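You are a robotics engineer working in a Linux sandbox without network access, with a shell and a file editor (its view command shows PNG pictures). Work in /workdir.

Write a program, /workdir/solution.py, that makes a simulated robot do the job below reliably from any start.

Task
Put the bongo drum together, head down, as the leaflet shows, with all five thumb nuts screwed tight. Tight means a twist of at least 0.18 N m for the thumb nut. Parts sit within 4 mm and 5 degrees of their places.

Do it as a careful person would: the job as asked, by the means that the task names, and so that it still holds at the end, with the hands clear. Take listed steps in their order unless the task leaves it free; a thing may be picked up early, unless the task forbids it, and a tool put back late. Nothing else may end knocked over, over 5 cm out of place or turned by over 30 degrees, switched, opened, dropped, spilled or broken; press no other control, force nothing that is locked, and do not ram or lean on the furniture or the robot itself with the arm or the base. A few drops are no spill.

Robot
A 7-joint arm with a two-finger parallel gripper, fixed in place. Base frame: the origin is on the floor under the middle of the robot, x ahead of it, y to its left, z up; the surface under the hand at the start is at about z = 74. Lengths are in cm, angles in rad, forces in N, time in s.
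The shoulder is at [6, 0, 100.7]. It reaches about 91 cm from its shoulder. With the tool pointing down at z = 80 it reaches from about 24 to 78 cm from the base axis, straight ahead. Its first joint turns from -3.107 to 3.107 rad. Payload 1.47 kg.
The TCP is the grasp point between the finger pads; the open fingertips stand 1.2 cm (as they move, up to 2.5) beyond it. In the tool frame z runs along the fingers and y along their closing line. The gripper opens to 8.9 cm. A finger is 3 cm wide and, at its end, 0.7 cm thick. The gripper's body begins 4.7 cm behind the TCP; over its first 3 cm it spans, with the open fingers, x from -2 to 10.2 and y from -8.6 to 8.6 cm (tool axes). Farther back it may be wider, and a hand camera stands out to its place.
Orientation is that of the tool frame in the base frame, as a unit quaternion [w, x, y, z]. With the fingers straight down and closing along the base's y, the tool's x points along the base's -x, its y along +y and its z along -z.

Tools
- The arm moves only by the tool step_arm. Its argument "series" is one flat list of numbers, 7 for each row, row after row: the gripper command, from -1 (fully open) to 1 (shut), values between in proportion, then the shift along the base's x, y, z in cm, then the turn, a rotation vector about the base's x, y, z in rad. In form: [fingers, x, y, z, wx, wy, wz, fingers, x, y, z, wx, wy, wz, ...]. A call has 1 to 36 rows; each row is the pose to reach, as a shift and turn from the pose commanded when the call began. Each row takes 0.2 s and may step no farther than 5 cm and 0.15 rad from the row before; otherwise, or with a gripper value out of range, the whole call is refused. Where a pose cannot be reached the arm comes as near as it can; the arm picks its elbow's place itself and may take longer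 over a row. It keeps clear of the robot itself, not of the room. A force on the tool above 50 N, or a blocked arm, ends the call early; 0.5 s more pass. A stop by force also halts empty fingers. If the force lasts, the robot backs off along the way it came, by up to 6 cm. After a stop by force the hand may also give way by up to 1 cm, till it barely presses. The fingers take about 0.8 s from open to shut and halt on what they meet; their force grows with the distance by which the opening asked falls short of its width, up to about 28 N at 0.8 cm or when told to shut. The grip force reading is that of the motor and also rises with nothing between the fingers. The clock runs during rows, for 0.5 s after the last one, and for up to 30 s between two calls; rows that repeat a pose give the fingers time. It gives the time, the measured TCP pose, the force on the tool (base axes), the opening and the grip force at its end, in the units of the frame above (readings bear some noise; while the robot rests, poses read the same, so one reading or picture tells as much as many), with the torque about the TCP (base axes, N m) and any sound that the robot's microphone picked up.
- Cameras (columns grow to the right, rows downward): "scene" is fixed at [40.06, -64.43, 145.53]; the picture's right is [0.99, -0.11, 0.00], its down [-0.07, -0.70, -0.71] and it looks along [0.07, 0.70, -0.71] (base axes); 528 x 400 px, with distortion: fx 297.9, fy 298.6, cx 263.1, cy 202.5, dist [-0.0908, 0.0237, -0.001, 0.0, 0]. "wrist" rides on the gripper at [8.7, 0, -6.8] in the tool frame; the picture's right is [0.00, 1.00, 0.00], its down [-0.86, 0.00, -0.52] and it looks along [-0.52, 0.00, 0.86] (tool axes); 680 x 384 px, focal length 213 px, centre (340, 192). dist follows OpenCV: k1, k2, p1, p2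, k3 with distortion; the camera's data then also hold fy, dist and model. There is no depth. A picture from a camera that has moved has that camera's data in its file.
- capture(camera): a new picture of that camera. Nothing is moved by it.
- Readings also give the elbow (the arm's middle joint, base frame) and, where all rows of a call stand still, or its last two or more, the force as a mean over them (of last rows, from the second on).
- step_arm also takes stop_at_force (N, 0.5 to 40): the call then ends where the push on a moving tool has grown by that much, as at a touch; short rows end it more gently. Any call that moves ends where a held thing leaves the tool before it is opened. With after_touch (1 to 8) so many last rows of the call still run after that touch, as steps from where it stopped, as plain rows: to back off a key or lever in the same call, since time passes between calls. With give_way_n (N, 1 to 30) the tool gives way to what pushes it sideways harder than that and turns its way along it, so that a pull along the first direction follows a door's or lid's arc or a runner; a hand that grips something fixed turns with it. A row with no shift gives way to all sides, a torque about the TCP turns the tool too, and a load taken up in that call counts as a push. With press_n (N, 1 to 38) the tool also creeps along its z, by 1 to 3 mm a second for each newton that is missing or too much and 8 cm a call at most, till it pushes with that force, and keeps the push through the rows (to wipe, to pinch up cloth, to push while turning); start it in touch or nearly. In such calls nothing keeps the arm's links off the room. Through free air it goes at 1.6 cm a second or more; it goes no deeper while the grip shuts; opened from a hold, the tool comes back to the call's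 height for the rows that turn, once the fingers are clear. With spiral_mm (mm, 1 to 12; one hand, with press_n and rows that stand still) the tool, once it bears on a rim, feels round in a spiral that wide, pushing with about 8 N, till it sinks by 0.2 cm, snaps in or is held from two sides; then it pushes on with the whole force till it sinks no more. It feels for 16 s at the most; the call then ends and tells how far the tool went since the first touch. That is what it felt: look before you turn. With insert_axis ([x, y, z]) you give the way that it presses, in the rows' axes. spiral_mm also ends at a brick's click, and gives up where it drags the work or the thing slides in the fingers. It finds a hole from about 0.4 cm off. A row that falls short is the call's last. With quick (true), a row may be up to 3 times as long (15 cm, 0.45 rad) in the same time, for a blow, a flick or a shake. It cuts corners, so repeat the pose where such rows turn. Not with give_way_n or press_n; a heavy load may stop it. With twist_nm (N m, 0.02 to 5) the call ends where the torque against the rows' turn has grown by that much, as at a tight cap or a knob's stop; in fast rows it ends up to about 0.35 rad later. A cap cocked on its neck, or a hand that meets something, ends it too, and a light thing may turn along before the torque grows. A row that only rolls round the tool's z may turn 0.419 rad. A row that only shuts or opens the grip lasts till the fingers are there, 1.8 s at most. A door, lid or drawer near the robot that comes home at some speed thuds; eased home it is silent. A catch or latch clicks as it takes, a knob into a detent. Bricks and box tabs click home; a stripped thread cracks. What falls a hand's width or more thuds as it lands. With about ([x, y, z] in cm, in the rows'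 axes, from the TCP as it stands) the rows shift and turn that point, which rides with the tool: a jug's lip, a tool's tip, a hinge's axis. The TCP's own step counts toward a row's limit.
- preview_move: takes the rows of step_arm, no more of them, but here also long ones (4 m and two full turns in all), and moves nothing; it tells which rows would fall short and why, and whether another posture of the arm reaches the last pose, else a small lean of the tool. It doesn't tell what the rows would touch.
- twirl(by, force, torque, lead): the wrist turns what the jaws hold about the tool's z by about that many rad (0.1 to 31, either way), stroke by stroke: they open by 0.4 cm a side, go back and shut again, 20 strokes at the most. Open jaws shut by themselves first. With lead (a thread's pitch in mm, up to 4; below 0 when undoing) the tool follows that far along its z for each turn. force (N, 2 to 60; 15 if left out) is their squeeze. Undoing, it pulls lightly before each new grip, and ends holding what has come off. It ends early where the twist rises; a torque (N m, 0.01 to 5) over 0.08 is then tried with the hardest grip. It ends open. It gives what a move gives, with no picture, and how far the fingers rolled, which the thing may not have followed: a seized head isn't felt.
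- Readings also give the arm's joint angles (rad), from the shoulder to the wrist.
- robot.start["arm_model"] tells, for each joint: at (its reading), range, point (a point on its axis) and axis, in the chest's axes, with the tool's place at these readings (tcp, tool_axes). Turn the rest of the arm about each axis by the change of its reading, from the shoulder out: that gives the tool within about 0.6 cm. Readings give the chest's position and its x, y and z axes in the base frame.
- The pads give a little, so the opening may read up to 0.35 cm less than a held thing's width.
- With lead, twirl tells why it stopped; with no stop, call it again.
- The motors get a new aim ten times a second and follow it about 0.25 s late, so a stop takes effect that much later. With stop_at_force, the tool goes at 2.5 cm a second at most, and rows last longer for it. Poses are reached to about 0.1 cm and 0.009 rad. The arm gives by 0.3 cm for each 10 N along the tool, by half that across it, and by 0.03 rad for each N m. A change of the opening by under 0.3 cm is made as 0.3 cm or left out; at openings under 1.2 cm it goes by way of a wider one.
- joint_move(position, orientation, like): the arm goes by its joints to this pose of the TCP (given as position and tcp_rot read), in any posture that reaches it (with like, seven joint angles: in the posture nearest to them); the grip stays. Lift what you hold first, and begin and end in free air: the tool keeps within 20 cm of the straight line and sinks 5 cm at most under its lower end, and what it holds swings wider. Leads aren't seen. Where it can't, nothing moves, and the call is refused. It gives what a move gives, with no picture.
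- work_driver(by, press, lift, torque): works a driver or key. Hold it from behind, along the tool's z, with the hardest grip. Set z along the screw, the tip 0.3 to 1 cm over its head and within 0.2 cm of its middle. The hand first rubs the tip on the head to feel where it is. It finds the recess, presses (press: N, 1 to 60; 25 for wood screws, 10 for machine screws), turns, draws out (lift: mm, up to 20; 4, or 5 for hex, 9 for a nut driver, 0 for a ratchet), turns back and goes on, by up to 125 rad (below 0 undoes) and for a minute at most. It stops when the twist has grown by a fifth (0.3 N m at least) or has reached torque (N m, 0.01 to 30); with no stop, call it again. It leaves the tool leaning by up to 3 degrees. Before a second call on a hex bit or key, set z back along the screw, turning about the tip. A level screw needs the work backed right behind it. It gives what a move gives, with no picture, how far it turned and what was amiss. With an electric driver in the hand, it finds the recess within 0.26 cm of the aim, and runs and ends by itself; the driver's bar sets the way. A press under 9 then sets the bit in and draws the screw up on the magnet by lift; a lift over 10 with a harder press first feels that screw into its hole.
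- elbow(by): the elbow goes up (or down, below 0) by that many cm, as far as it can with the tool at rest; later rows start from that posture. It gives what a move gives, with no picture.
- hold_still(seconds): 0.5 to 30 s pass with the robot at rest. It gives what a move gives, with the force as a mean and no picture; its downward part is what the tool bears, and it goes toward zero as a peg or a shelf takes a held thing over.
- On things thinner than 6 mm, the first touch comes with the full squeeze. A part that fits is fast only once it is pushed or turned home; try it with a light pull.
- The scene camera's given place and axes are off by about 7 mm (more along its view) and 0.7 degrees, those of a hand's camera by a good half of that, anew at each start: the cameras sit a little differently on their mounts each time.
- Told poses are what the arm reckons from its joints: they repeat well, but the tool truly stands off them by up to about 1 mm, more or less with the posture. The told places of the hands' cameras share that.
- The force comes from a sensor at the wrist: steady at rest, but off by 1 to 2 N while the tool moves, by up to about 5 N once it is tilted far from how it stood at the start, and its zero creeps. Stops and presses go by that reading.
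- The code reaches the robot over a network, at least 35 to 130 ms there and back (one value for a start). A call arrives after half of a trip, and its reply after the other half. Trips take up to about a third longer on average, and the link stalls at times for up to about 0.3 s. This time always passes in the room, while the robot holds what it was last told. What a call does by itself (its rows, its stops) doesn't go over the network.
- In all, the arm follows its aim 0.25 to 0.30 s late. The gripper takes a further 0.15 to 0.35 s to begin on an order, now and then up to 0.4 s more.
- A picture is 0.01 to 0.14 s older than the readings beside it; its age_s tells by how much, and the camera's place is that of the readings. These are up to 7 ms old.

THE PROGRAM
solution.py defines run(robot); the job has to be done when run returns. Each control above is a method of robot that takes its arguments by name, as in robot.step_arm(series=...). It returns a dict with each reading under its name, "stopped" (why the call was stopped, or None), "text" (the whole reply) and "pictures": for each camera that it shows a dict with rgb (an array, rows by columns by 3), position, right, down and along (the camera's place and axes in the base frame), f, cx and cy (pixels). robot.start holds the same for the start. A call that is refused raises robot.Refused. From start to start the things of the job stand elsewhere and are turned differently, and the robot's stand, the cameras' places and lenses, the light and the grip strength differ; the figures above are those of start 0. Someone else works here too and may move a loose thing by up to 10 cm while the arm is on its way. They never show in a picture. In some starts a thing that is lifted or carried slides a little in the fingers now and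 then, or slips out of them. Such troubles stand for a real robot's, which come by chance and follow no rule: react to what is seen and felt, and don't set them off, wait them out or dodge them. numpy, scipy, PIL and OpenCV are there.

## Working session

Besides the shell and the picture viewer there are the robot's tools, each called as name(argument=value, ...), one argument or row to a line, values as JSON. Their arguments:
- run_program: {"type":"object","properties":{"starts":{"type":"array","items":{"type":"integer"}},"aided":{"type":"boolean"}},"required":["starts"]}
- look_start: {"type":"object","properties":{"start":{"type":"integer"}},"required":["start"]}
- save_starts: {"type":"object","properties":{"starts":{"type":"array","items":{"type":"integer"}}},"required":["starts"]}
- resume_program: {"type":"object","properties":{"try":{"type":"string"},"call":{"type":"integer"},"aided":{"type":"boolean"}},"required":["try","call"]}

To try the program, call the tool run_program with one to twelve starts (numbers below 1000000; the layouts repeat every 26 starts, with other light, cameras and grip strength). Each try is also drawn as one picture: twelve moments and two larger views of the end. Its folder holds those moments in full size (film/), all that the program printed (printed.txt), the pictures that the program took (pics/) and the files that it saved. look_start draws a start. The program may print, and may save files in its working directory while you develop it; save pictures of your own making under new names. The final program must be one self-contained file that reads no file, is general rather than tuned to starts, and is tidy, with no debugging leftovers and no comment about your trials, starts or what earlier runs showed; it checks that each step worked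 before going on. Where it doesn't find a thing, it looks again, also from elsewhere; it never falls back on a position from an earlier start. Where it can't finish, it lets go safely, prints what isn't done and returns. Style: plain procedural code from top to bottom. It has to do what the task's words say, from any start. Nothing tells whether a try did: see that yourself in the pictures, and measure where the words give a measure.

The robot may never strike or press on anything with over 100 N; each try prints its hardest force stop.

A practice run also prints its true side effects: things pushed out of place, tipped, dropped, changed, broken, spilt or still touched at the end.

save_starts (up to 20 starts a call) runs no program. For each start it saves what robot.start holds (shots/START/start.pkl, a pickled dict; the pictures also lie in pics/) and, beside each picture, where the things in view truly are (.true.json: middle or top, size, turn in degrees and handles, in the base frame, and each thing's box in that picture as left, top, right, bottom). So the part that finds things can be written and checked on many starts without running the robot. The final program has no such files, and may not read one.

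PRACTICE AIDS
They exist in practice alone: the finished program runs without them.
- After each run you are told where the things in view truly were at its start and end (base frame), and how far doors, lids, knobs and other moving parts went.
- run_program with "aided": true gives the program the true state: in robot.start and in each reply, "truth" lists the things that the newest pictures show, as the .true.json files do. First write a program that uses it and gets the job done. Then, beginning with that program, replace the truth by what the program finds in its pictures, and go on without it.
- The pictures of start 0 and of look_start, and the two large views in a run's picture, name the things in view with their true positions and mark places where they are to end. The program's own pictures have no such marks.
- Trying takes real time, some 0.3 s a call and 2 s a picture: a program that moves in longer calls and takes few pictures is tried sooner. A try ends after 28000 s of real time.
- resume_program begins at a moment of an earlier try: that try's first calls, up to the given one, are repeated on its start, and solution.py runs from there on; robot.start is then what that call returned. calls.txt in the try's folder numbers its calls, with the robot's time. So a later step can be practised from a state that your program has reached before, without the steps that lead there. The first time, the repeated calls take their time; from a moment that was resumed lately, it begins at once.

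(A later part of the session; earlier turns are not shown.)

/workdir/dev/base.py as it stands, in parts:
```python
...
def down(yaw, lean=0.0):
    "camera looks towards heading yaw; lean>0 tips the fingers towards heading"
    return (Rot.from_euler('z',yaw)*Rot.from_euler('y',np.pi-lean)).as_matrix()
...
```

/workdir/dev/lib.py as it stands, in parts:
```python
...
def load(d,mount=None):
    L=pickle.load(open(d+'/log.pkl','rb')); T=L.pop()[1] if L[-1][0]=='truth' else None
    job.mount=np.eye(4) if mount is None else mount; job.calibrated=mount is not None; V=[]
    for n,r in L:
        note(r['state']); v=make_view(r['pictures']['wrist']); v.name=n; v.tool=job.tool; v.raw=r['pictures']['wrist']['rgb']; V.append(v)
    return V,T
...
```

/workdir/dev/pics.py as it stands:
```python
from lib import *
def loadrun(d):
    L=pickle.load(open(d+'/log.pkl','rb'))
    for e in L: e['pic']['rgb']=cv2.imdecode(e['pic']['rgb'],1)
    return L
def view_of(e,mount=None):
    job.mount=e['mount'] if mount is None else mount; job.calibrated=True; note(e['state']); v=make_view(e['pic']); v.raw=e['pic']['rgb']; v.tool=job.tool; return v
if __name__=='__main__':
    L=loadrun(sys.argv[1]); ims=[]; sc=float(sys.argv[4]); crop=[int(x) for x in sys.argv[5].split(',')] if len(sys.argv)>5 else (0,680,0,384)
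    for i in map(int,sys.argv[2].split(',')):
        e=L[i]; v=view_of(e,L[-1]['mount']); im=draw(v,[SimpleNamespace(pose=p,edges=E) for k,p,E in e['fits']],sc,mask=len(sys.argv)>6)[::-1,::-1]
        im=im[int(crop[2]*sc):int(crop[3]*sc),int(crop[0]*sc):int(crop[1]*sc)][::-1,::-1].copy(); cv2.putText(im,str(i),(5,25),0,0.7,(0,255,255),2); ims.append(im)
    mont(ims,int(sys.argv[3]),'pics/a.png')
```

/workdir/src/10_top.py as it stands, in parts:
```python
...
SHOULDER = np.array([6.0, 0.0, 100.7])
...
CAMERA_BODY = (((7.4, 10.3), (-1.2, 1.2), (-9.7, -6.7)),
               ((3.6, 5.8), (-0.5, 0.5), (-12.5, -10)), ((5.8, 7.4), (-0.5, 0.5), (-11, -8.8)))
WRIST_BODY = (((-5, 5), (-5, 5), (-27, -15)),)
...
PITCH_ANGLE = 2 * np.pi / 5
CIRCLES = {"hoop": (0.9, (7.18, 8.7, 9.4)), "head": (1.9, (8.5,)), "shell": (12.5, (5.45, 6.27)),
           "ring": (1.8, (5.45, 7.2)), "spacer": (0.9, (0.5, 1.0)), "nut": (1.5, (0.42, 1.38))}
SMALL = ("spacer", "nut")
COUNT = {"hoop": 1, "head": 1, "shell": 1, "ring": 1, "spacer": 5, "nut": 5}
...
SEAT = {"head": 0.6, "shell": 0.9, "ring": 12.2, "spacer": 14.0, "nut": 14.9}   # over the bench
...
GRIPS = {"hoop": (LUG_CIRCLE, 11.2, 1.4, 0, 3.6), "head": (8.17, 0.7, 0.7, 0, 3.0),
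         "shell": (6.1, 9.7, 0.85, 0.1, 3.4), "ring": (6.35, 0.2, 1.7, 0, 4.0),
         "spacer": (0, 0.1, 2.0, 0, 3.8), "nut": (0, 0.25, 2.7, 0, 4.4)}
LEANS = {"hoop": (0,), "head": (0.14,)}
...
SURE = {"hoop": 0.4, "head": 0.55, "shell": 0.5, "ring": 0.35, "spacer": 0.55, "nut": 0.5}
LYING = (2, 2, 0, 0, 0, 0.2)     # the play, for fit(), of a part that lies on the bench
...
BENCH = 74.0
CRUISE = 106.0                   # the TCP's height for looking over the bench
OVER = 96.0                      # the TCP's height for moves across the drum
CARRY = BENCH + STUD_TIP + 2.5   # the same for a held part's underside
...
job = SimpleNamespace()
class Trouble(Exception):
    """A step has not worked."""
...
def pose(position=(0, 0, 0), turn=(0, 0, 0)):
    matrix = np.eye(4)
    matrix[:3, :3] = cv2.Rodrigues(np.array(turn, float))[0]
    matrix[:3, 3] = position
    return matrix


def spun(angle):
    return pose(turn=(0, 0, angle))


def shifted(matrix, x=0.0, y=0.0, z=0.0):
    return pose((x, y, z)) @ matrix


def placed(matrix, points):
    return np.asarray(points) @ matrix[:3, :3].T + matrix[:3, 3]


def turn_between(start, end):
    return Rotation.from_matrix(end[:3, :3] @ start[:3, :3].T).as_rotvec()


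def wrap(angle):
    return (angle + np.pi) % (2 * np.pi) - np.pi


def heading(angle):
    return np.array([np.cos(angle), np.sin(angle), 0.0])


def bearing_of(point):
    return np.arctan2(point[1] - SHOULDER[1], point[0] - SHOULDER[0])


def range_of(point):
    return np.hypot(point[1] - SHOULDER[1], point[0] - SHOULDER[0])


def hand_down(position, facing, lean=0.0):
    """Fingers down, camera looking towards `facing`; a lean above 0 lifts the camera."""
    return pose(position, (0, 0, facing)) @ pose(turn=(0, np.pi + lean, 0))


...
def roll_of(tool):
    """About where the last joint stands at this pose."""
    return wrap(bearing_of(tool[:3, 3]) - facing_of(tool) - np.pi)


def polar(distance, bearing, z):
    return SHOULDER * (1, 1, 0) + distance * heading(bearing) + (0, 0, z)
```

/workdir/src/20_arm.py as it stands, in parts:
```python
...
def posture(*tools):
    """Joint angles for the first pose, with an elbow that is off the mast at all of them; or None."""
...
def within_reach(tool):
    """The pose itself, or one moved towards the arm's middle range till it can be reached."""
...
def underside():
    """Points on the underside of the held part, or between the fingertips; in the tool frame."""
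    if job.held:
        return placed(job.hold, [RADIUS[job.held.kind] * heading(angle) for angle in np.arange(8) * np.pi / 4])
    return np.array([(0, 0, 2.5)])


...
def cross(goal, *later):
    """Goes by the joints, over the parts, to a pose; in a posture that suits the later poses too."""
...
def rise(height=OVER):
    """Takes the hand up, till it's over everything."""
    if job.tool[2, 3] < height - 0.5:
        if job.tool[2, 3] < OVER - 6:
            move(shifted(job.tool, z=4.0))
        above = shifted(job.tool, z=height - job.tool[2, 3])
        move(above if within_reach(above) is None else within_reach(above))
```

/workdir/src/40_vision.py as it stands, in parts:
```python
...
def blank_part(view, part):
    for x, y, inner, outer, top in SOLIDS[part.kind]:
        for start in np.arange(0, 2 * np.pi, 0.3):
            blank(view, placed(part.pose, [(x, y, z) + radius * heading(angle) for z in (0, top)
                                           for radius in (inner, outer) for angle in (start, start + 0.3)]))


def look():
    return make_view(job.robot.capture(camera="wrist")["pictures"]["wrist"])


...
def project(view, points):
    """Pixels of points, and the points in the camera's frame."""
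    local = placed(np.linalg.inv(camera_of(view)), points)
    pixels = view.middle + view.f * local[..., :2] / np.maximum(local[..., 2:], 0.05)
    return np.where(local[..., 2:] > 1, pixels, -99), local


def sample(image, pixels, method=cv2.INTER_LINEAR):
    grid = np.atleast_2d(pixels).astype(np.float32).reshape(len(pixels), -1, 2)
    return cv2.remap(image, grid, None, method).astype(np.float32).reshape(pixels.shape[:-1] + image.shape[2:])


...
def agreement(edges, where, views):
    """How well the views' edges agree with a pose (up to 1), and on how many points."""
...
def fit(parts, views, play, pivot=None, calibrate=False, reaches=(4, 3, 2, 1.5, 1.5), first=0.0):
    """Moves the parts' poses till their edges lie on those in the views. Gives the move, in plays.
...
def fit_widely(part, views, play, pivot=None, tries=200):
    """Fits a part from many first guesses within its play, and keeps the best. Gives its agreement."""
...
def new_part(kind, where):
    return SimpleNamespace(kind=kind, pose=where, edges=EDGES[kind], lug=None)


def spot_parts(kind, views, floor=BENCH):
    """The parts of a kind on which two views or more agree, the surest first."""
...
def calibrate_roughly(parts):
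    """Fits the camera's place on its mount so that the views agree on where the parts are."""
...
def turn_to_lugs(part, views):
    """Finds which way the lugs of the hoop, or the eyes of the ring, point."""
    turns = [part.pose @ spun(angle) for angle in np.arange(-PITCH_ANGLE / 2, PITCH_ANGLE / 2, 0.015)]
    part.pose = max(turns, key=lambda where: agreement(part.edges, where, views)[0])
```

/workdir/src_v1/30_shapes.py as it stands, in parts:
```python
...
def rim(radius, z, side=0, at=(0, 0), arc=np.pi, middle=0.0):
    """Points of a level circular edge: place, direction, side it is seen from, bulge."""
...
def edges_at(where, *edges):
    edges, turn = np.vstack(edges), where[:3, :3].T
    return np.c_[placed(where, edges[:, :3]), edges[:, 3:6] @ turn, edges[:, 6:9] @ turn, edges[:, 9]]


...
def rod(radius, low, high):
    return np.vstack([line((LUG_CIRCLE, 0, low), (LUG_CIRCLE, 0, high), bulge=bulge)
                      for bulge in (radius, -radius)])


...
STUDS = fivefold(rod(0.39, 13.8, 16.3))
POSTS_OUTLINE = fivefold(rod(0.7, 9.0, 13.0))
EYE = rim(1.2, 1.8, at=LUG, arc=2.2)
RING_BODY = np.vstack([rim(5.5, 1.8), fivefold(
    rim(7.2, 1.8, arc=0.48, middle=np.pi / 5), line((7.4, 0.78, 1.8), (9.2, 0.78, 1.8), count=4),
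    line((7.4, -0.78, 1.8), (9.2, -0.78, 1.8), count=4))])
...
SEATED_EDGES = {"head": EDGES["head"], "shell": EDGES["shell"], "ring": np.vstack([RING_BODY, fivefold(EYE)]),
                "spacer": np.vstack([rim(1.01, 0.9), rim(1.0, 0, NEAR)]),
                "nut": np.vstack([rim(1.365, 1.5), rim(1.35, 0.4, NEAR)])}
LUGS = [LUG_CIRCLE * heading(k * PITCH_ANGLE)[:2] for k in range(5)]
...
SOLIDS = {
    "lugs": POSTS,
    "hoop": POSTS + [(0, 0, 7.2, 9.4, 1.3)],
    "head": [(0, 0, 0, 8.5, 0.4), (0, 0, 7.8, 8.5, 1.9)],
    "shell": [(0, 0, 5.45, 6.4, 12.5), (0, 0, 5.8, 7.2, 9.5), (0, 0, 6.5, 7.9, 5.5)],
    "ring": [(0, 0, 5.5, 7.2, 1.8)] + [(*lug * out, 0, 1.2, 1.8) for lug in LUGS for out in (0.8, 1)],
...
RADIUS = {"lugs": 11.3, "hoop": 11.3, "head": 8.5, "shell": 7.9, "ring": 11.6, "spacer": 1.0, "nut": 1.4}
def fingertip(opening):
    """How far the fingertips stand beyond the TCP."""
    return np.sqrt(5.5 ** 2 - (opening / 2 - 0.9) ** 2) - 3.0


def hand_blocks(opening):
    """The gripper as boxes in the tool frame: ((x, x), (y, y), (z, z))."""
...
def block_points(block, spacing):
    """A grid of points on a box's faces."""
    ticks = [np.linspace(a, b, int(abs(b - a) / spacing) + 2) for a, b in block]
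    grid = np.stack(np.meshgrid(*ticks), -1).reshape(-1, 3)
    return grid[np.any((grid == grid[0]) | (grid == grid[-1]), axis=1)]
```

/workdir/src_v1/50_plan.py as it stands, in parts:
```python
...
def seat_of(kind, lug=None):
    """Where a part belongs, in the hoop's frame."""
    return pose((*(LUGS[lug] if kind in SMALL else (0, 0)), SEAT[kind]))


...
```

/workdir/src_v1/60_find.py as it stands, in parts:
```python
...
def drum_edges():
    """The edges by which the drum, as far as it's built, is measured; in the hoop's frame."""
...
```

```bash
cd /workdir && sed -i "s/note(e\['state'\]); v=make_view/e['state'].setdefault('joint angles',[0]*7); note(e['state']); v=make_view/" dev/pics.py && cat > dev/t16.py <<'E'
# drum fits (wide) on the logged pictures, against truth
from pics import *
def truth_hoop(L,i):
    for j in sorted(range(len(L)),key=lambda j:abs(j-i))[:5]:
        for t in L[j]['truth'] or []:
            if t['name']=='drum hoop': a=np.radians(t['yaw']+90); return pose((*(t['centre'][:2]-0.85*heading(a)[:2]),BENCH),(0,0,a))
def err(P,T): return '%s %.1f'%((P-T)[:2,3].round(2),np.degrees(wrap(5*turn_between(T,P)[2])/5))
def state(e):
    job.hoop=new_part('hoop',e['parts'][0][1]); job.hoop.pose=pose((*job.hoop.pose[:2,3],BENCH),(0,0,np.arctan2(job.hoop.pose[1,0],job.hoop.pose[0,0]))); job.fitted=[]
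    for k,lug,seat in e['fitted']: p=new_part(k,job.hoop.pose@seat); p.lug=lug; p.seat=seat; p.edges=SEATED_EDGES[k]; job.fitted.append(p)
if __name__=='__main__':
  for d in sys.argv[1:]:
    L=pickle.load(open(d+'/log.pkl','rb')); print(d)
    for i,e in enumerate(L):
        F=[f for f in e['fits'] if f[0]=='hoop']
        if not F or 'survey' in e['where']: continue
        idx=[i-2,i-1,i] if 'measure' in e['where'] else [i]
        V=[]
        for j in idx:
            if L[j]['pic']['rgb'].ndim<3: L[j]['pic']['rgb']=cv2.imdecode(L[j]['pic']['rgb'],1)
            V.append(view_of(L[j]))
        if e['held']: blank_part(V[0],new_part(e['held'][0],e['fits'][0][1]))
        state(e); job.hoop.edges=drum_edges(); t0=time.time(); T=truth_hoop(L,i)
        if T is None: continue
        sc=fit_widely(job.hoop,V,(0.6,0.6,0,0,0,0.06),tries=100)
        old=agreement(job.hoop.edges,F[0][1],V)
        if abs(sc-old[0])>0.04 or sc<0.6: print('  ',i,len(V),len(e['fitted']),e['held'] and e['held'][0],'old',err(F[0][1],T),'%.2f'%old[0],old[1],'| new',err(job.hoop.pose,T),'%.2f'%sc,'%.1fs'%(time.time()-t0))
E
python dev/t16.py runs/013_start{8,11,9,16,19,13,1,4,7} 2>&1 | cut -c1-170
```

```text
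runs/013_start8
   25 3 0 None old [-0.31  0.02] 1.8 0.53 920 | new [0.11 0.05] -0.2 0.79 1.5s
   29 1 0 head old [-0.33  0.03] 1.8 0.36 111 | new [0.11 0.04] -0.2 0.68 0.3s
   37 3 0 None old [-0.18  0.05] 1.1 0.57 928 | new [0.12 0.06] -0.3 0.80 1.3s
   41 1 0 head old [-0.17  0.05] 1.2 0.28 106 | new [0.08 0.05] -0.5 0.68 0.3s
   54 1 0 head old [0.09 0.04] -0.2 0.57 39 | new [0.07 0.02] 1.1 0.71 0.3s
runs/013_start11
   24 1 0 head old [0.45 0.03] -1.8 0.27 107 | new [-0.04  0.06] 0.4 0.73 0.3s
   32 3 0 None old [0.08 0.11] -0.3 0.67 947 | new [0.  0.1] 0.5 0.75 1.4s
   36 1 0 head old [0.05 0.12] -0.2 0.45 107 | new [-0.08  0.14] 0.1 0.64 0.3s
   37 1 0 head old [0.03 0.13] -0.2 0.47 37 | new [-0.09  0.11] 2.0 0.69 0.3s
   38 1 0 head old [-0.08  0.09] 0.9 0.66 35 | new [-0.27  0.55] -0.2 0.72 0.3s
   39 1 0 head old [-0.05  0.05] 2.9 0.60 31 | new [-0.18  0.53] 2.9 0.76 0.3s
   40 1 0 head old [-0.29 -0.39] 5.0 0.20 34 | new [-0.26  0.56] 4.9 0.74 0.3s
runs/013_start9
   25 1 0 head old [-0.05  0.15] 0.1 0.62 38 | new [-0.04  0.15] 3.2 0.69 0.3s
   32 1 1 shell old [-0.12  0.14] 0.2 0.61 75 | new [0.33 0.05] 3.7 0.70 0.2s
   42 1 2 ring old [-0.03  0.09] 0.6 0.62 38 | new [-0.02  0.01] 1.0 0.70 0.2s
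   45 3 3 None old [-0.07  0.59] 3.2 0.19 1185 | new [ 0.01 -0.1 ] -0.5 0.59 1.6s
   76 1 4 spacer old [-0.01  0.01] -0.4 0.56 277 | new [-0.05 -0.01] -0.4 0.58 0.5s
   80 1 5 spacer old [0.02 0.03] -0.3 0.63 460 | new [0.06 0.07] -0.4 0.68 0.6s
   94 1 8 nut old [-0.05  0.12] 0.4 0.61 406 | new [-0.11  0.08] 0.5 0.68 0.6s
   116 1 11 nut old [0.07 0.19] -0.3 0.48 263 | new [0.08 0.07] -1.2 0.54 0.5s
   117 1 11 nut old [0.08 0.08] -1.1 0.52 245 | new [0.06 0.03] -0.5 0.54 0.4s
   145 1 12 nut old [0.09 0.04] -0.8 0.58 255 | new [0.11 0.14] 0.1 0.76 0.4s
   148 1 13 None old [0.48 0.25] 2.5 0.33 358 | new [0.06 0.1 ] 0.1 0.74 0.6s
runs/013_start16
   24 1 0 head old [-0.04 -0.08] 0.3 0.59 113 | new [-0.11 -0.06] -0.7 0.67 0.3s
   32 1 1 shell old [-0.01 -0.1 ] 0.4 0.55 75 | new [ 0.01 -0.19] -0.8 0.60 0.3s
   41 1 2 ring old [ 0.04 -0.07] 0.4 0.73 66 | new [0.11 0.25] 2.2 0.68 0.3s
   42 1 2 ring old [ 0.03 -0.09] 0.4 0.55 12 | new [ 0.06 -0.11] 0.5 0.57 0.2s
   99 1 13 None old [ 0.73 -0.43] -0.5 0.10 358 | new [-0.04 -0.01] 0.3 0.76 0.6s
   106 3 13 None old [ 0.63 -0.37] -0.6 0.12 1087 | new [-0.01  0.01] 0.3 0.78 1.6s
runs/013_start19
   25 3 0 None old [ 0.12 -0.41] -2.3 0.45 915 | new [-0.03  0.01] 0.0 0.77 1.5s
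   29 1 0 head old [ 0.12 -0.41] -2.3 0.44 114 | new [-0.03  0.02] -1.0 0.73 0.3s
   30 1 0 head old [ 0.12 -0.41] -2.3 0.50 41 | new [0.02 0.01] 1.6 0.73 0.2s
   31 1 0 head old [ 0.1  -0.42] -1.4 0.48 38 | new [ 0.05 -0.05] 1.5 0.74 0.2s
   34 3 1 None old [ 0.11 -0.15] -1.5 0.54 646 | new [-0.02  0.1 ] -0.0 0.75 1.1s
   38 1 1 shell old [ 0.12 -0.14] -1.5 0.20 71 | new [-0.11 -0.42] 4.0 0.67 0.3s
   51 1 1 shell old [-0.02  0.07] -0.0 0.63 75 | new [ 0.29 -0.36] 4.7 0.68 0.3s
   59 1 2 ring old [-0.01  0.09] -0.0 0.56 57 | new [0.07 0.31] 1.3 0.67 0.2s
runs/013_start13
   32 1 1 shell old [0.07 0.03] -0.5 0.63 86 | new [-0.45 -0.09] -4.8 0.70 0.3s
   40 1 2 ring old [0.05 0.05] -0.4 0.72 77 | new [0.22 0.27] -1.8 0.76 0.3s
   41 1 2 ring old [0.05 0.06] -0.4 0.71 70 | new [0.2 0.3] -1.9 0.77 0.3s
   42 1 2 ring old [0.11 0.13] -0.8 0.49 23 | new [0.19 0.25] -1.4 0.45 0.2s
   71 1 6 spacer old [0.18 0.02] -0.0 0.69 274 | new [0.18 0.05] -0.6 0.75 0.5s
   81 1 8 nut old [0.3 0. ] 1.0 0.45 400 | new [0.09 0.06] -0.4 0.69 0.6s
   82 1 8 nut old [0.15 0.05] 0.2 0.57 387 | new [0.06 0.05] -0.4 0.65 0.6s
   94 1 10 nut old [0.17 0.13] 0.8 0.67 297 | new [0.18 0.06] 0.1 0.73 0.5s
   99 1 11 nut old [0.07 0.15] -0.2 0.60 190 | new [0.14 0.04] 0.7 0.71 0.3s
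runs/013_start1
   32 1 1 shell old [ 0.08 -0.04] -0.2 0.63 55 | new [ 0.11 -0.16] 0.6 0.69 0.3s
   42 1 2 ring old [0.1  0.04] -0.3 0.46 17 | new [ 0.14 -0.05] 0.3 0.57 0.2s
   83 1 11 nut old [0.01 0.07] -0.2 0.74 278 | new [ 0.08 -0.03] 0.1 0.79 0.5s
runs/013_start4
   24 1 0 head old [ 0.01 -0.07] -0.1 0.65 107 | new [-0.01 -0.06] 0.8 0.70 0.3s
   25 1 0 head old [ 0.01 -0.09] -0.1 0.63 41 | new [-0.01 -0.1 ] 0.8 0.75 0.3s
   33 1 1 shell old [ 0.   -0.09] -0.1 0.65 90 | new [ 0.01 -0.12] -0.3 0.70 0.2s
   40 1 2 ring old [ 0.01 -0.06] -0.1 0.55 75 | new [0.2  0.01] 0.9 0.69 0.3s
   41 1 2 ring old [ 0.02 -0.07] -0.1 0.64 67 | new [ 0.15 -0.04] 0.6 0.72 0.3s
   42 1 2 ring old [-0.   -0.07] -0.2 0.53 49 | new [ 0.12 -0.04] 0.5 0.55 0.2s
runs/013_start7
```

```bash
cd /workdir && wc -l src/*.py && grep -n "^def " src/20_arm.py src/40_vision.py | cut -d: -f1,3 | cut -c1-120
cat > dev/t17.py <<'E'
# presence of spacers / nuts on each lug, per single view
from t16 import *
rows={}
for d in sys.argv[1:]:
    L=pickle.load(open(d+'/log.pkl','rb'))
    for i,e in enumerate(L):
        if e['held'] or len(e['fitted'])<3 or not('measure' in e['where'] or 'fit_spacer>look' in e['where'] or 'screw_tight' in e['where']): continue
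        e['pic']['rgb']=cv2.imdecode(e['pic']['rgb'],1); v=view_of(e); state(e); job.hoop.edges=drum_edges()
        if fit_widely(job.hoop,[v],(0.4,0.4,0,0,0,0.04),tries=40)<0.5: continue
        for lug in range(5):
            n=sum(l==lug for k,l,s in e['fitted'])
            if '13_start9' in d and lug==1 and i>101 and n==1: n=0
            for kind in SMALL:
                if kind=='spacer' and n==2: continue
                p=new_part(kind,job.hoop.pose@seat_of(kind,lug)); p.edges=SEATED_EDGES[kind]
                fit([p],[v],(0.08,0.08,0.05,0,0,0),reaches=(2,1.5)); sc,c=agreement(p.edges,p.pose,[v])
                if c<30: continue
                px=project(v,placed(p.pose,rim(0.75 if kind=='spacer' else 0.95,CIRCLES[kind][0])[:,:3]))[0]; px=px[sample(v.open,px)>.99]
                rp=project(v,placed(job.hoop.pose,rim(6.3,14.0)[:,:3]))[0]; rp=rp[sample(v.open,rp)>.99]
                if len(rp)<4 or len(px)<4: continue
                r,g,b=np.log(np.median(sample(v.rgb,px),0)+5)-np.log(np.median(sample(v.rgb,rp),0)+5)
                rows.setdefault((kind,n),[]).append((sc,g,r-g,g-b))
for k,r in sorted(rows.items()): print(k,len(r)); print(np.percentile(np.array(r),[0,2,10,50,90,98,100],axis=0).T.round(2))
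E
python dev/t17.py runs/013_start{1,9,13,16,19}
```

```text
  129 src/10_top.py
  165 src/20_arm.py
   90 src/30_shapes.py
  246 src/40_vision.py
  101 src/50_plan.py
  165 src/60_find.py
  294 src/70_work.py
 1190 total
src/20_arm.py:def arm_at(angles)
src/20_arm.py:def solve_arm(tool, swing)
src/20_arm.py:def mast_gap(angles)
src/20_arm.py:def posture(*tools)
src/20_arm.py:def within_reach(tool)
src/20_arm.py:def note(reply)
src/20_arm.py:def run_rows(rows, **options)
src/20_arm.py:def set_fingers(opening)
src/20_arm.py:def move(goal, pace=4.0, **options)
src/20_arm.py:def travel(goal, **options)
src/20_arm.py:def underside()
src/20_arm.py:def waypoints(goal, count)
src/20_arm.py:def is_direct(start, end)
src/20_arm.py:def cross(goal, *later)
src/20_arm.py:def rise(height=OVER)
src/40_vision.py:def make_view(picture)
src/40_vision.py:def blank(view, points)
src/40_vision.py:def blank_part(view, part)
src/40_vision.py:def look()
src/40_vision.py:def camera_of(view)
src/40_vision.py:def project(view, points)
src/40_vision.py:def sample(image, pixels, method=cv2.INTER_LINEAR)
src/40_vision.py:def outline(view, edges, where)
src/40_vision.py:def edge_strength(view, pixels, normals)
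src/40_vision.py:def edge_offsets(view, pixels, normals, reach)
src/40_vision.py:def agreement(edges, where, views)
src/40_vision.py:def fit(parts, views, play, pivot=None, calibrate=False, reaches=(4, 3, 2, 1.5, 1.5), first=0.0)
src/40_vision.py:def fit_widely(part, views, play, pivot=None, tries=200)
src/40_vision.py:def circle_votes(view, kind, centre, half, cell, floor)
src/40_vision.py:def tint(view, kind, spot, floor)
src/40_vision.py:def sightings(view, kind, centre, half, floor=BENCH)
src/40_vision.py:def new_part(kind, where)
src/40_vision.py:def spot_parts(kind, views, floor=BENCH)
src/40_vision.py:def calibrate_roughly(parts)
src/40_vision.py:def turn_to_lugs(part, views)
('nut', 0) 80
[[-0.3  -0.24 -0.2  -0.08  0.03  0.06  0.1 ]
 [-0.78 -0.38  0.19  0.66  1.    1.19  1.24]
 [-0.12 -0.08 -0.06 -0.03  0.15  0.21  0.26]
 [-0.04 -0.04 -0.03 -0.01  0.16  0.22  0.27]]
('nut', 1) 74
[[-0.06 -0.04  0.01  0.09  0.2   0.25  0.25]
 [-1.24 -0.18  0.03  0.57  0.8   1.06  1.26]
 [-0.07 -0.07 -0.05 -0.02  0.12  0.19  0.21]
 [-0.05 -0.04 -0.02 -0.    0.17  0.21  0.22]]
('nut', 2) 121
[[ 0.16  0.28  0.62  0.75  0.84  0.85  0.85]
 [-0.18 -0.09  0.11  0.43  0.85  1.26  1.3 ]
 [-0.08  0.11  0.19  0.26  0.29  0.3   0.32]
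 [ 0.08  0.52  0.75  1.04  1.2   1.29  1.32]]
('spacer', 0) 88
[[-0.31 -0.24 -0.2  -0.07  0.21  0.37  0.39]
 [-0.3  -0.21 -0.07  0.29  0.66  0.85  0.98]
 [-0.07 -0.04 -0.03  0.01  0.07  0.18  0.18]
 [-0.13 -0.04 -0.02  0.03  0.13  0.2   0.21]]
('spacer', 1) 79
[[ 0.22  0.35  0.53  0.68  0.76  0.8   0.85]
 [ 0.27  0.57  0.64  0.84  1.09  1.26  1.34]
 [-0.04 -0.03 -0.02  0.    0.03  0.04  0.08]
 [-0.01  0.02  0.03  0.05  0.08  0.1   0.11]]
```

```bash
cd /workdir && grep -h " twirl " runs/013_start*/out.txt | sed -E 's/.* w ([0-9.]+) q3 [-0-9.]+ /\1 /' | sed -E "s/'fingers rolled': ([0-9]+)\.[0-9]+/r \1/" | sort | uniq -c | sort -k3 | cut -c1-200 | head -70; grep -h " twirl retigh" runs/013_start*/out.txt | sed -E 's/.*lead.: 1.25\}//' | cut -c1-220 | head -20
```

```text
      1 4.21  {'heard': 'thud', r 18, 'strokes': 7}
      1 4.08  {r 15, 'strokes': 6}
      1 4.16  {r 15, 'strokes': 6}
      1 4.2  {r 15, 'strokes': 6}
      5 3.92  {r 15, 'strokes': 6}
     10 3.89  {r 15, 'strokes': 6}
      1 3.89  {r 15, 'strokes': 7}
      2 3.89  {r 16, 'strokes': 6}
      1 4.0  {r 18, 'strokes': 7}
      1 4.12  {r 18, 'strokes': 7}
      1 4.13  {r 18, 'strokes': 7}
      1 4.16  {r 18, 'strokes': 7}
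      2 3.92  {r 18, 'strokes': 7}
      2 4.09  {r 18, 'strokes': 7}
      2 4.2  {r 18, 'strokes': 7}
      3 4.21  {r 18, 'strokes': 7}
      5 3.89  {r 18, 'strokes': 7}
      1 3.92 the twist at the wrist rose to the torque asked for {r 0, 'strokes': 2}
      1 4.0 the twist at the wrist rose to the torque asked for {r 0, 'strokes': 2}
      1 4.05 the twist at the wrist rose to the torque asked for {r 0, 'strokes': 2}
      1 4.07 the twist at the wrist rose to the torque asked for {r 0, 'strokes': 2}
      1 4.08 the twist at the wrist rose to the torque asked for {r 0, 'strokes': 2}
      1 4.13 the twist at the wrist rose to the torque asked for {r 0, 'strokes': 2}
      1 4.24 the twist at the wrist rose to the torque asked for {r 0, 'strokes': 2}
      1 4.25 the twist at the wrist rose to the torque asked for {r 0, 'strokes': 2}
      2 4.21 the twist at the wrist rose to the torque asked for {r 0, 'strokes': 2}
      3 4.12 the twist at the wrist rose to the torque asked for {r 0, 'strokes': 2}
      3 4.19 the twist at the wrist rose to the torque asked for {r 0, 'strokes': 2}
      3 4.23 the twist at the wrist rose to the torque asked for {r 0, 'strokes': 2}
      1 4.23 the twist at the wrist rose to the torque asked for {r 2, 'strokes': 4}
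      1 3.91 the twist at the wrist rose to the torque asked for {r 3, 'strokes': 4}
      1 4.16 the twist at the wrist rose to the torque asked for {r 3, 'strokes': 4}
      1 4.2 the twist at the wrist rose to the torque asked for {r 3, 'strokes': 4}
      5 3.92 the twist at the wrist rose to the torque asked for {r 3, 'strokes': 4}
     10 3.89 the twist at the wrist rose to the torque asked for {r 3, 'strokes': 4}
      1 3.89 the twist at the wrist rose to the torque asked for {r 4, 'strokes': 4}
      1 3.89 the twist at the wrist rose to the torque asked for {r 7, 'strokes': 5}
 t 1310.8 [41.79, 39.56, 91.74] F [0.5, -0.3, 0.0] T [0.02, 0.05, -0.03] w 4.19 q3 -0.005 the twist at the wrist rose to the torque asked for {'fingers rolled': 0.401, 'strokes': 2}
 t 1331.1 [22.09, 37.57, 91.82] F [0.4, -0.4, 0.1] T [0.02, 0.03, -0.04] w 4.12 q3 0.22 the twist at the wrist rose to the torque asked for {'fingers rolled': 0.192, 'strokes': 2}
 t 1352.7 [39.24, 27.64, 91.76] F [0.5, -0.4, 0.2] T [0.03, 0.04, -0.02] w 4.19 q3 0.017 the twist at the wrist rose to the torque asked for {'fingers rolled': 0.401, 'strokes': 2}
 t 1376.0 [31.25, 45.69, 91.8] F [0.5, -0.4, 0.2] T [0.02, 0.05, -0.03] w 4.19 q3 0.272 the twist at the wrist rose to the torque asked for {'fingers rolled': 0.785, 'strokes': 2}
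 t 1396.6 [27.07, 26.46, 91.76] F [0.4, -0.5, 0.1] T [0.04, 0.05, -0.02] w 4.25 q3 0.257 the twist at the wrist rose to the torque asked for {'fingers rolled': 0.367, 'strokes': 2}
 t 1457.6 [22.51, 58.52, 91.78] F [-0.5, -1.2, 1.0] T [0.18, -0.09, 0.0] w 4.13 q3 0.016 the twist at the wrist rose to the torque asked for {'fingers rolled': 0.175, 'strokes': 2}
 t 1479.0 [2.69, 59.43, 91.81] F [-0.4, -1.1, 0.9] T [0.18, -0.06, 0.0] w 4.24 q3 0.18 the twist at the wrist rose to the torque asked for {'fingers rolled': 0.175, 'strokes': 2}
 t 1498.3 [18.06, 47.03, 91.74] F [-0.4, -1.1, 1.0] T [0.18, -0.07, -0.01] w 3.92 q3 0.126 the twist at the wrist rose to the torque asked for {'fingers rolled': 0.0, 'strokes': 2}
 t 1518.2 [12.93, 66.11, 91.8] F [-0.2, -1.1, 0.9] T [0.17, -0.04, 0.0] w 4.05 q3 0.188 the twist at the wrist rose to the torque asked for {'fingers rolled': 0.017, 'strokes': 2}
 t 1539.1 [5.85, 47.7, 91.76] F [-0.6, -1.3, 0.6] T [0.2, -0.08, -0.01] w 4.08 q3 0.325 the twist at the wrist rose to the torque asked for {'fingers rolled': 0.017, 'strokes': 2}
 t 1474.2 [54.71, 35.2, 91.75] F [0.0, -1.0, 0.0] T [0.16, 0.0, 0.01] w 4.12 q3 0.22 the twist at the wrist rose to the torque asked for {'fingers rolled': 0.942, 'strokes': 2}
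 t 1497.6 [38.81, 46.93, 91.73] F [0.4, -0.7, 0.5] T [0.1, 0.06, 0.02] w 4.23 q3 0.086 the twist at the wrist rose to the torque asked for {'fingers rolled': 0.75, 'strokes': 2}
 t 1517.4 [44.85, 28.17, 91.83] F [0.1, -0.9, 0.6] T [0.13, 0.02, 0.02] w 4.23 q3 -0.061 the twist at the wrist rose to the torque asked for {'fingers rolled': 0.175, 'strokes': 2}
 t 1538.7 [51.03, 46.87, 91.83] F [0.1, -0.9, 0.5] T [0.13, 0.02, 0.02] w 4.23 q3 0.007 the twist at the wrist rose to the torque asked for {'fingers rolled': 0.367, 'strokes': 2}
 t 1571.8 [35.0, 35.38, 91.78] F [0.3, -1.0, 0.3] T [0.16, 0.06, 0.03] w 4.23 q3 0.159 the twist at the wrist rose to the torque asked for {'fingers rolled': 2.321, 'strokes': 4}
 t 1619.9 [33.76, 53.53, 91.64] F [0.2, -1.2, 0.1] T [0.15, 0.05, 0.0] w 4.21 q3 0.195 the twist at the wrist rose to the torque asked for {'fingers rolled': 0.192, 'strokes': 2}
 t 1645.5 [14.05, 55.46, 91.6] F [0.3, -1.4, 0.2] T [0.19, 0.06, -0.01] w 4.07 q3 0.115 the twist at the wrist rose to the torque asked for {'fingers rolled': 0.785, 'strokes': 2}
 t 1667.9 [28.94, 42.37, 91.77] F [0.6, -1.3, 0.1] T [0.18, 0.12, 0.0] w 4.12 q3 -0.016 the twist at the wrist rose to the torque asked for {'fingers rolled': 0.192, 'strokes': 2}
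 t 1688.9 [24.71, 61.72, 91.67] F [0.2, -1.1, 0.0] T [0.16, 0.05, 0.0] w 4.0 q3 0.124 the twist at the wrist rose to the torque asked for {'fingers rolled': 0.035, 'strokes': 2}
 t 1710.3 [16.83, 43.57, 91.78] F [0.0, -1.3, 0.4] T [0.19, 0.0, -0.01] w 4.21 q3 0.222 the twist at the wrist rose to the torque asked for {'fingers rolled': 0.192, 'strokes': 2}
```

```bash
cd /workdir && cat > src/50_plan.py <<'E'


# ---------------------------------------------------------------- planning

def everything(but=None):
    return [part for part in [job.hoop] + job.fitted + job.loose if part is not but]


def on_stud(lug):
    """The small parts on a stud, from the bottom up."""
    return [part for part in job.fitted if part.lug == lug]


def footprint(kind, where):
    """Points round a part's underside."""
    return placed(where, np.vstack([rim(outer, 0, at=(x, y))[:, :3] for x, y, _, outer, _ in SOLIDS[kind]]))


def clearance(points, parts):
    """The least distance from the points to the parts, which count as reaching down to the bench."""
    least = 10.0
    for part in parts:
        x, y, inner, outer, top = np.transpose(SOLIDS[part.kind])
        local = placed(np.linalg.inv(part.pose), points)
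        local = local[(local[:, 2] < top.max() + 4) & (np.hypot(*local.T[:2]) < RADIUS[part.kind] + 4)]
        radius = np.hypot(local[:, :1] - x, local[:, 1:2] - y)
        aside = np.maximum(np.maximum(inner - radius, radius - outer), 0)
        least = np.min(np.hypot(aside, np.maximum(local[:, 2:] - top, 0)), initial=least)
    return least


def beyond_job(points):
    """How far each point lies outside the area that the job's parts take up."""
    return np.max(points[:, :2] @ job.area[:, :2].T + job.area[:, 2], axis=1)


def choose(tools, opening, obstacles, straight, lift, load=np.zeros((0, 3))):
    """The best of some poses, with the hand well clear of everything; or None.

    Also gives the pose, `lift` cm higher, from which to come down to it, upright for the last
    `straight` cm. `load` holds the points of a part that goes that way with the hand.
    """
    hand = np.vstack([block_points(block, 0.7) for block in hand_blocks(opening) + list(CAMERA_BODY)]
                     + [block_points(block, 1.5) for block in WRIST_BODY])
    costs = {}
    for index, tool in enumerate(tools):
        points = placed(tool, hand)
        gap = clearance(points, obstacles) if abs(roll_of(tool)) < 2.65 else 0
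        if gap > 0.2:
            straying = np.max(beyond_job(points) - 0.45 * (points[:, 2] - BENCH))
            costs[index] = (1 / min(gap, 3) + 0.2 * max(straying, 0) + 0.03 * roll_of(tool) ** 2
                            + 0.004 * abs(range_of(tool[:3, 3]) - 45) + 2 * max(bearing_of(tool[:3, 3]) - 1.75, 0))
    for tool in (tools[index] for index in sorted(costs, key=costs.get)):
        near = shifted(tool, z=straight)
        above = None if posture(near, tool) is None else within_reach(shifted(tool, z=lift))
        if above is None or posture(above, near, tool) is None:
            continue
        points = np.vstack([placed(near, hand), load + (0, 0, straight)])
        if all(clearance(points + share * (above - near)[:3, 3], obstacles) > 0.15
               for share in (0.2, 0.4, 0.6, 0.8)):
            return tool, above
    return None


def grip_on(kind, azimuth, side, lean):
    """A tool pose in the part's frame, with the fingers closing along a radius."""
    radius, height, thickness, slope, _ = GRIPS[kind]
    corner = np.clip(lean / 0.4, -1.5, 1.5) if kind in SMALL else 0.0
    spot = pose((radius, 0, height + (1.5 - abs(corner)) * abs(np.sin(lean))), (0, -slope, 0))
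    return (spun(azimuth) @ spot @ hand_down((0, 0, 0), side * np.pi / 2, lean)
            @ pose((corner, 0, -fingertip(thickness))))


def plan_grip(part):
    """A grip on a part, as upright as its place allows, and the pose from which to come down."""
    lift, load = CARRY - part.pose[2, 3], footprint(part.kind, part.pose)
    if part.kind in SMALL:
        ways = [(azimuth, 1) for azimuth in np.arange(0, 2 * np.pi, 0.13)]
    elif part.kind == "hoop":
        nearest = min(range(5), key=lambda k: range_of(placed(part.pose, (*LUGS[k], 0))))
        ways, lift, load = [(nearest * PITCH_ANGLE, side) for side in np.arange(0, 4, 0.25)], 9.0, load[:0]
    else:
        step = PITCH_ANGLE if part.kind == "ring" else PITCH_ANGLE / 8
        ways = [(azimuth, side) for azimuth in np.arange(step / 2, 2 * np.pi, step) for side in (-1, 1)]
    for lean in LEANS.get(part.kind, LEANS["any"]):
        grips = [part.pose @ grip_on(part.kind, azimuth, side, lean) for azimuth, side in ways]
        plan = choose(grips, GRIPS[part.kind][4], everything(but=part), 4.0, lift, load)
        if plan:
            return plan
    raise Trouble(f"there's no way to take the {part.kind}")


def seat_of(kind, lug=None):
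    """Where a part belongs, in the hoop's frame."""
    return pose((*(LUGS[lug] if kind in SMALL else (0, 0)), SEAT[kind]))


def tool_for(where):
    """The tool pose that brings the held part to a pose."""
    return where @ np.linalg.inv(job.hold)


def plan_putting(where, obstacles, straight, load=np.zeros((0, 3))):
    """As choose(), for bringing the held part to a pose, in any turn that comes to the same."""
    kind = job.held.kind
    step = {"head": 0.025, "ring": PITCH_ANGLE}.get(kind, 0.13)
    tools = [tool_for(where @ spun(angle)) for angle in np.arange(0, 2 * np.pi - 0.01, step)]
    return choose(tools, GRIPS[kind][2] + 1.2, obstacles, straight, CARRY - where[2, 3], load)
E
cat > src/60_find.py <<'E'


# ---------------------------------------------------------------- finding things

def sweep(distance, bearings, side):
    """Views from an arc round the robot, looking along it to the left (side 1) or right (-1)."""
    rise(height=CRUISE - 2)
    views = []
    for bearing in np.radians(bearings):
        tool = hand_down(polar(distance, bearing, CRUISE), bearing + side * np.pi / 2)
        if posture(tool) is not None:
            cross(tool)
            views.append(look())
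    return views


def bench_views(distance):
    return sweep(distance, range(-80, 121, 20), 1) + sweep(distance + 6, range(110, -71, -20), -1)


def views_round(spot, count):
    """Views from over a spot, with the camera on different sides of it."""
    rise()
    rolls = np.linspace(-np.pi, np.pi, 2 * count + 1)[1::2] * (1 if roll_of(job.tool) < 0 else -1)
    views = []
    for roll in np.clip(rolls, -2.4, 2.4):
        tool = within_reach(hand_down((*spot[:2], OVER), bearing_of(spot) - roll - np.pi))
        if tool is not None:
            cross(tool)
            views.append(look())
    return views


def near_views(part, views):
    return [view for view in views if np.linalg.norm(view.told[:3, 3] - part.pose[:3, 3]) < 50]


def survey():
    """Finds the parts, and with them the camera's true place on the hand."""
    job.mount = np.eye(4)
    views = sweep(46, range(-100, 101, 25), 1) + sweep(54, range(115, -61, -25), -1)
    hoops = spot_parts("hoop", views)
    if not hoops:
        views += bench_views(36) + bench_views(56)
        hoops = spot_parts("hoop", views)
    if not hoops:
        raise Trouble("the hoop isn't to be seen")
    views += views_round(hoops[0].pose[:3, 3], 4)
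    parts = [part for kind, count in COUNT.items() for part in spot_parts(kind, views)[:count]]
    calibrate_roughly(parts)
    for _ in range(2):
        for part in parts:
            if part.kind in ("hoop", "ring"):
                turn_to_lugs(part, near_views(part, views))
            if part.kind not in SMALL:
                fit_widely(part, near_views(part, views), NEARBY, tries=30)
        fit(parts, views, LYING, calibrate=True, reaches=(2, 1.5, 1.5, 1.5))
    if parts[0].kind != "hoop" or fit_widely(parts[0], views[-4:], NEARBY) < SURE["hoop"]:
        raise Trouble("the hoop can't be made out")
    job.hoop, *job.loose = parts
    job.area = ConvexHull(np.vstack([footprint(part.kind, part.pose) for part in parts]
                                    + [SHOULDER])[:, :2]).equations
    job.places = [(part.kind, part.pose) for part in job.loose]


def still_wanted(kind):
    return COUNT[kind] - sum(part.kind == kind for part in job.fitted)


def renew_loose(views):
    """Brings the list of loose parts up to date from fresh views."""
    renewed = []
    for kind in filter(still_wanted, SEAT):
        known = [part for part in job.loose if part.kind == kind]
        found = spot_parts(kind, views)[:2 * still_wanted(kind)]
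        for part in found:
            if kind == "ring":
                turn_to_lugs(part, near_views(part, views))
            fit_widely(part, near_views(part, views), NEARBY, tries=20)
        for part in known + found:
            part.score, count = agreement(part.edges, part.pose, near_views(part, views))
            if any(part is other for other in known) and (count < 2 * len(part.edges) or part.score > SURE[kind] / 2):
                part.score = max(part.score, SURE[kind])
        kept = []
        for part in sorted(known + found, key=lambda part: -part.score):
            if part.score >= SURE[kind] and all(np.linalg.norm((part.pose - other.pose)[:2, 3]) > 1.8 for other in kept):
                kept.append(part)
        renewed += kept[:still_wanted(kind)]
    job.loose = renewed


def next_loose(kind):
    """The loose part of a kind that has most room round it; looked for if none is known."""
    for distance in (46, 58, 34, None):
        parts = [part for part in job.loose if part.kind == kind]
        if parts:
            return max(parts, key=lambda part: clearance(
                placed(part.pose, [(0, 0, 0.5)]), everything(but=part)) - 20 * part.tries)
        if distance:
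            renew_loose(bench_views(distance))
    raise Trouble(f"no loose {kind} is to be seen")


def confirm(part):
    """Measures a part in a new picture; it has to be where it was last seen."""
    before = part.pose
    score = fit_widely(part, [look()], (0.3, 0.3, 0, 0, 0, 0.02), tries=40)
    if score < SURE[part.kind] or np.linalg.norm((part.pose - before)[:3, 3]) > 1.0:
        job.loose = [other for other in job.loose if other is not part]
        raise Trouble(f"the {part.kind} isn't where it was")


def move_drum(hoop_pose):
    job.hoop.pose = hoop_pose
    for part in job.fitted:
        part.pose = hoop_pose @ part.seat


def drum_edges():
    """The edges by which the drum, as far as it's built, is measured; in the hoop's frame."""
    if still_wanted("shell"):
        return np.vstack([STUDS, POSTS_OUTLINE, rim(9.41, 1.32)] + [rim(7.2, 0.6)] * still_wanted("head"))
    if still_wanted("ring"):
        return np.vstack([STUDS, STUDS, POSTS_OUTLINE])
    edges = [edges_at(part.seat, RING_BODY) for part in job.fitted if part.kind == "ring"]
    for lug in range(5):
        parts, turn = on_stud(lug), spun(lug * PITCH_ANGLE)
        if parts:
            edges.append(edges_at(parts[-1].seat, SEATED_EDGES[parts[-1].kind]))
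        else:
            edges.append(edges_at(shifted(turn, z=SEAT["ring"]), EYE))
        if len(parts) < 2:
            edges += [edges_at(turn, rod(0.39, 14.4 + 0.9 * len(parts), 16.4))] * 2
    return np.vstack(edges)


def fit_drum(views, play, tries=100):
    """Fits the drum's place to some views. Gives their agreement with it."""
    job.hoop.edges = drum_edges()
    score = fit_widely(job.hoop, views, (play, play, 0, 0, 0, play / 10), tries=tries)
    move_drum(job.hoop.pose)
    return score


def measure_drum():
    """Measures the drum's place from all round, after a search if it has gone. Gives the views."""
    views, before = views_round(job.hoop.pose[:3, 3], 3), job.hoop.pose
    if fit_drum(views, 0.6) > 0.62 or fit_drum(views, 1.5, 300) > SURE["hoop"]:
        return views
    move_drum(before)
    top = max([job.hoop] + [part for part in job.fitted if part.kind not in SMALL], key=lambda part: part.pose[2, 3])
    kind, floor = top.kind, top.pose[2, 3]
    for distance in (46, 58, 34):
        views += bench_views(distance)
        for found in spot_parts(kind, views, floor)[:2]:
            job.hoop.pose = shifted(before, *(found.pose - before)[:2, 3])
            close = views_round(job.hoop.pose[:3, 3], 3)
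            job.hoop.pose = turned_like(job.hoop, close, before)
            if fit_drum(close, 0.6) > SURE["hoop"]:
                return close
    move_drum(before)
    raise Trouble("the drum isn't to be seen")


def review(part, views):
    """Looks for a part on its seat, and then counts it as fitted, as loose or as lost."""
    job.fitted = [other for other in job.fitted if other is not part]
    seat = seat_of(part.kind, part.lug)
    part.pose, part.edges = job.hoop.pose @ part.seat, SEATED_EDGES[part.kind]
    if fit_widely(part, views, SEAT_PLAY.get(part.kind, SEAT_PLAY["any"]), tries=40) < 0.4:
        return f"the {part.kind} isn't on the drum"
    found = np.linalg.inv(job.hoop.pose) @ part.pose
    miss = (found - seat)[:3, 3]
    if part.kind not in SMALL and (np.linalg.norm(miss) > 0.35 or found[2, 2] < np.cos(0.06)):
        job.loose.append(part)
        return f"the {part.kind} doesn't sit right"
    job.fitted.append(part)
    part.seat = seat if part.kind in SMALL else found
    if part.kind == "nut" and miss[2] > 0.3:
        part.seat, part.rounds = shifted(seat, z=miss[2]), 0
    return None


def inspect():
    """Measures the drum, and checks the uppermost parts on it. Gives the views."""
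    views = measure_drum()
    job.doubtful = job.hoop.pose[:3, 3]
    uppermost = [on_stud(lug)[-1] for lug in range(5) if on_stud(lug)] or job.fitted[-1:]
    faults = []
    for part in uppermost:
        fault = review(part, views)
        if fault and part.kind in SMALL:
            fault = review(part, views_round(placed(job.hoop.pose, part.seat[:3, 3]), 2))
        faults += [fault] * bool(fault)
    if faults:
        raise Trouble(", and ".join(faults))
    return views
E
```

```text
(no output)
```

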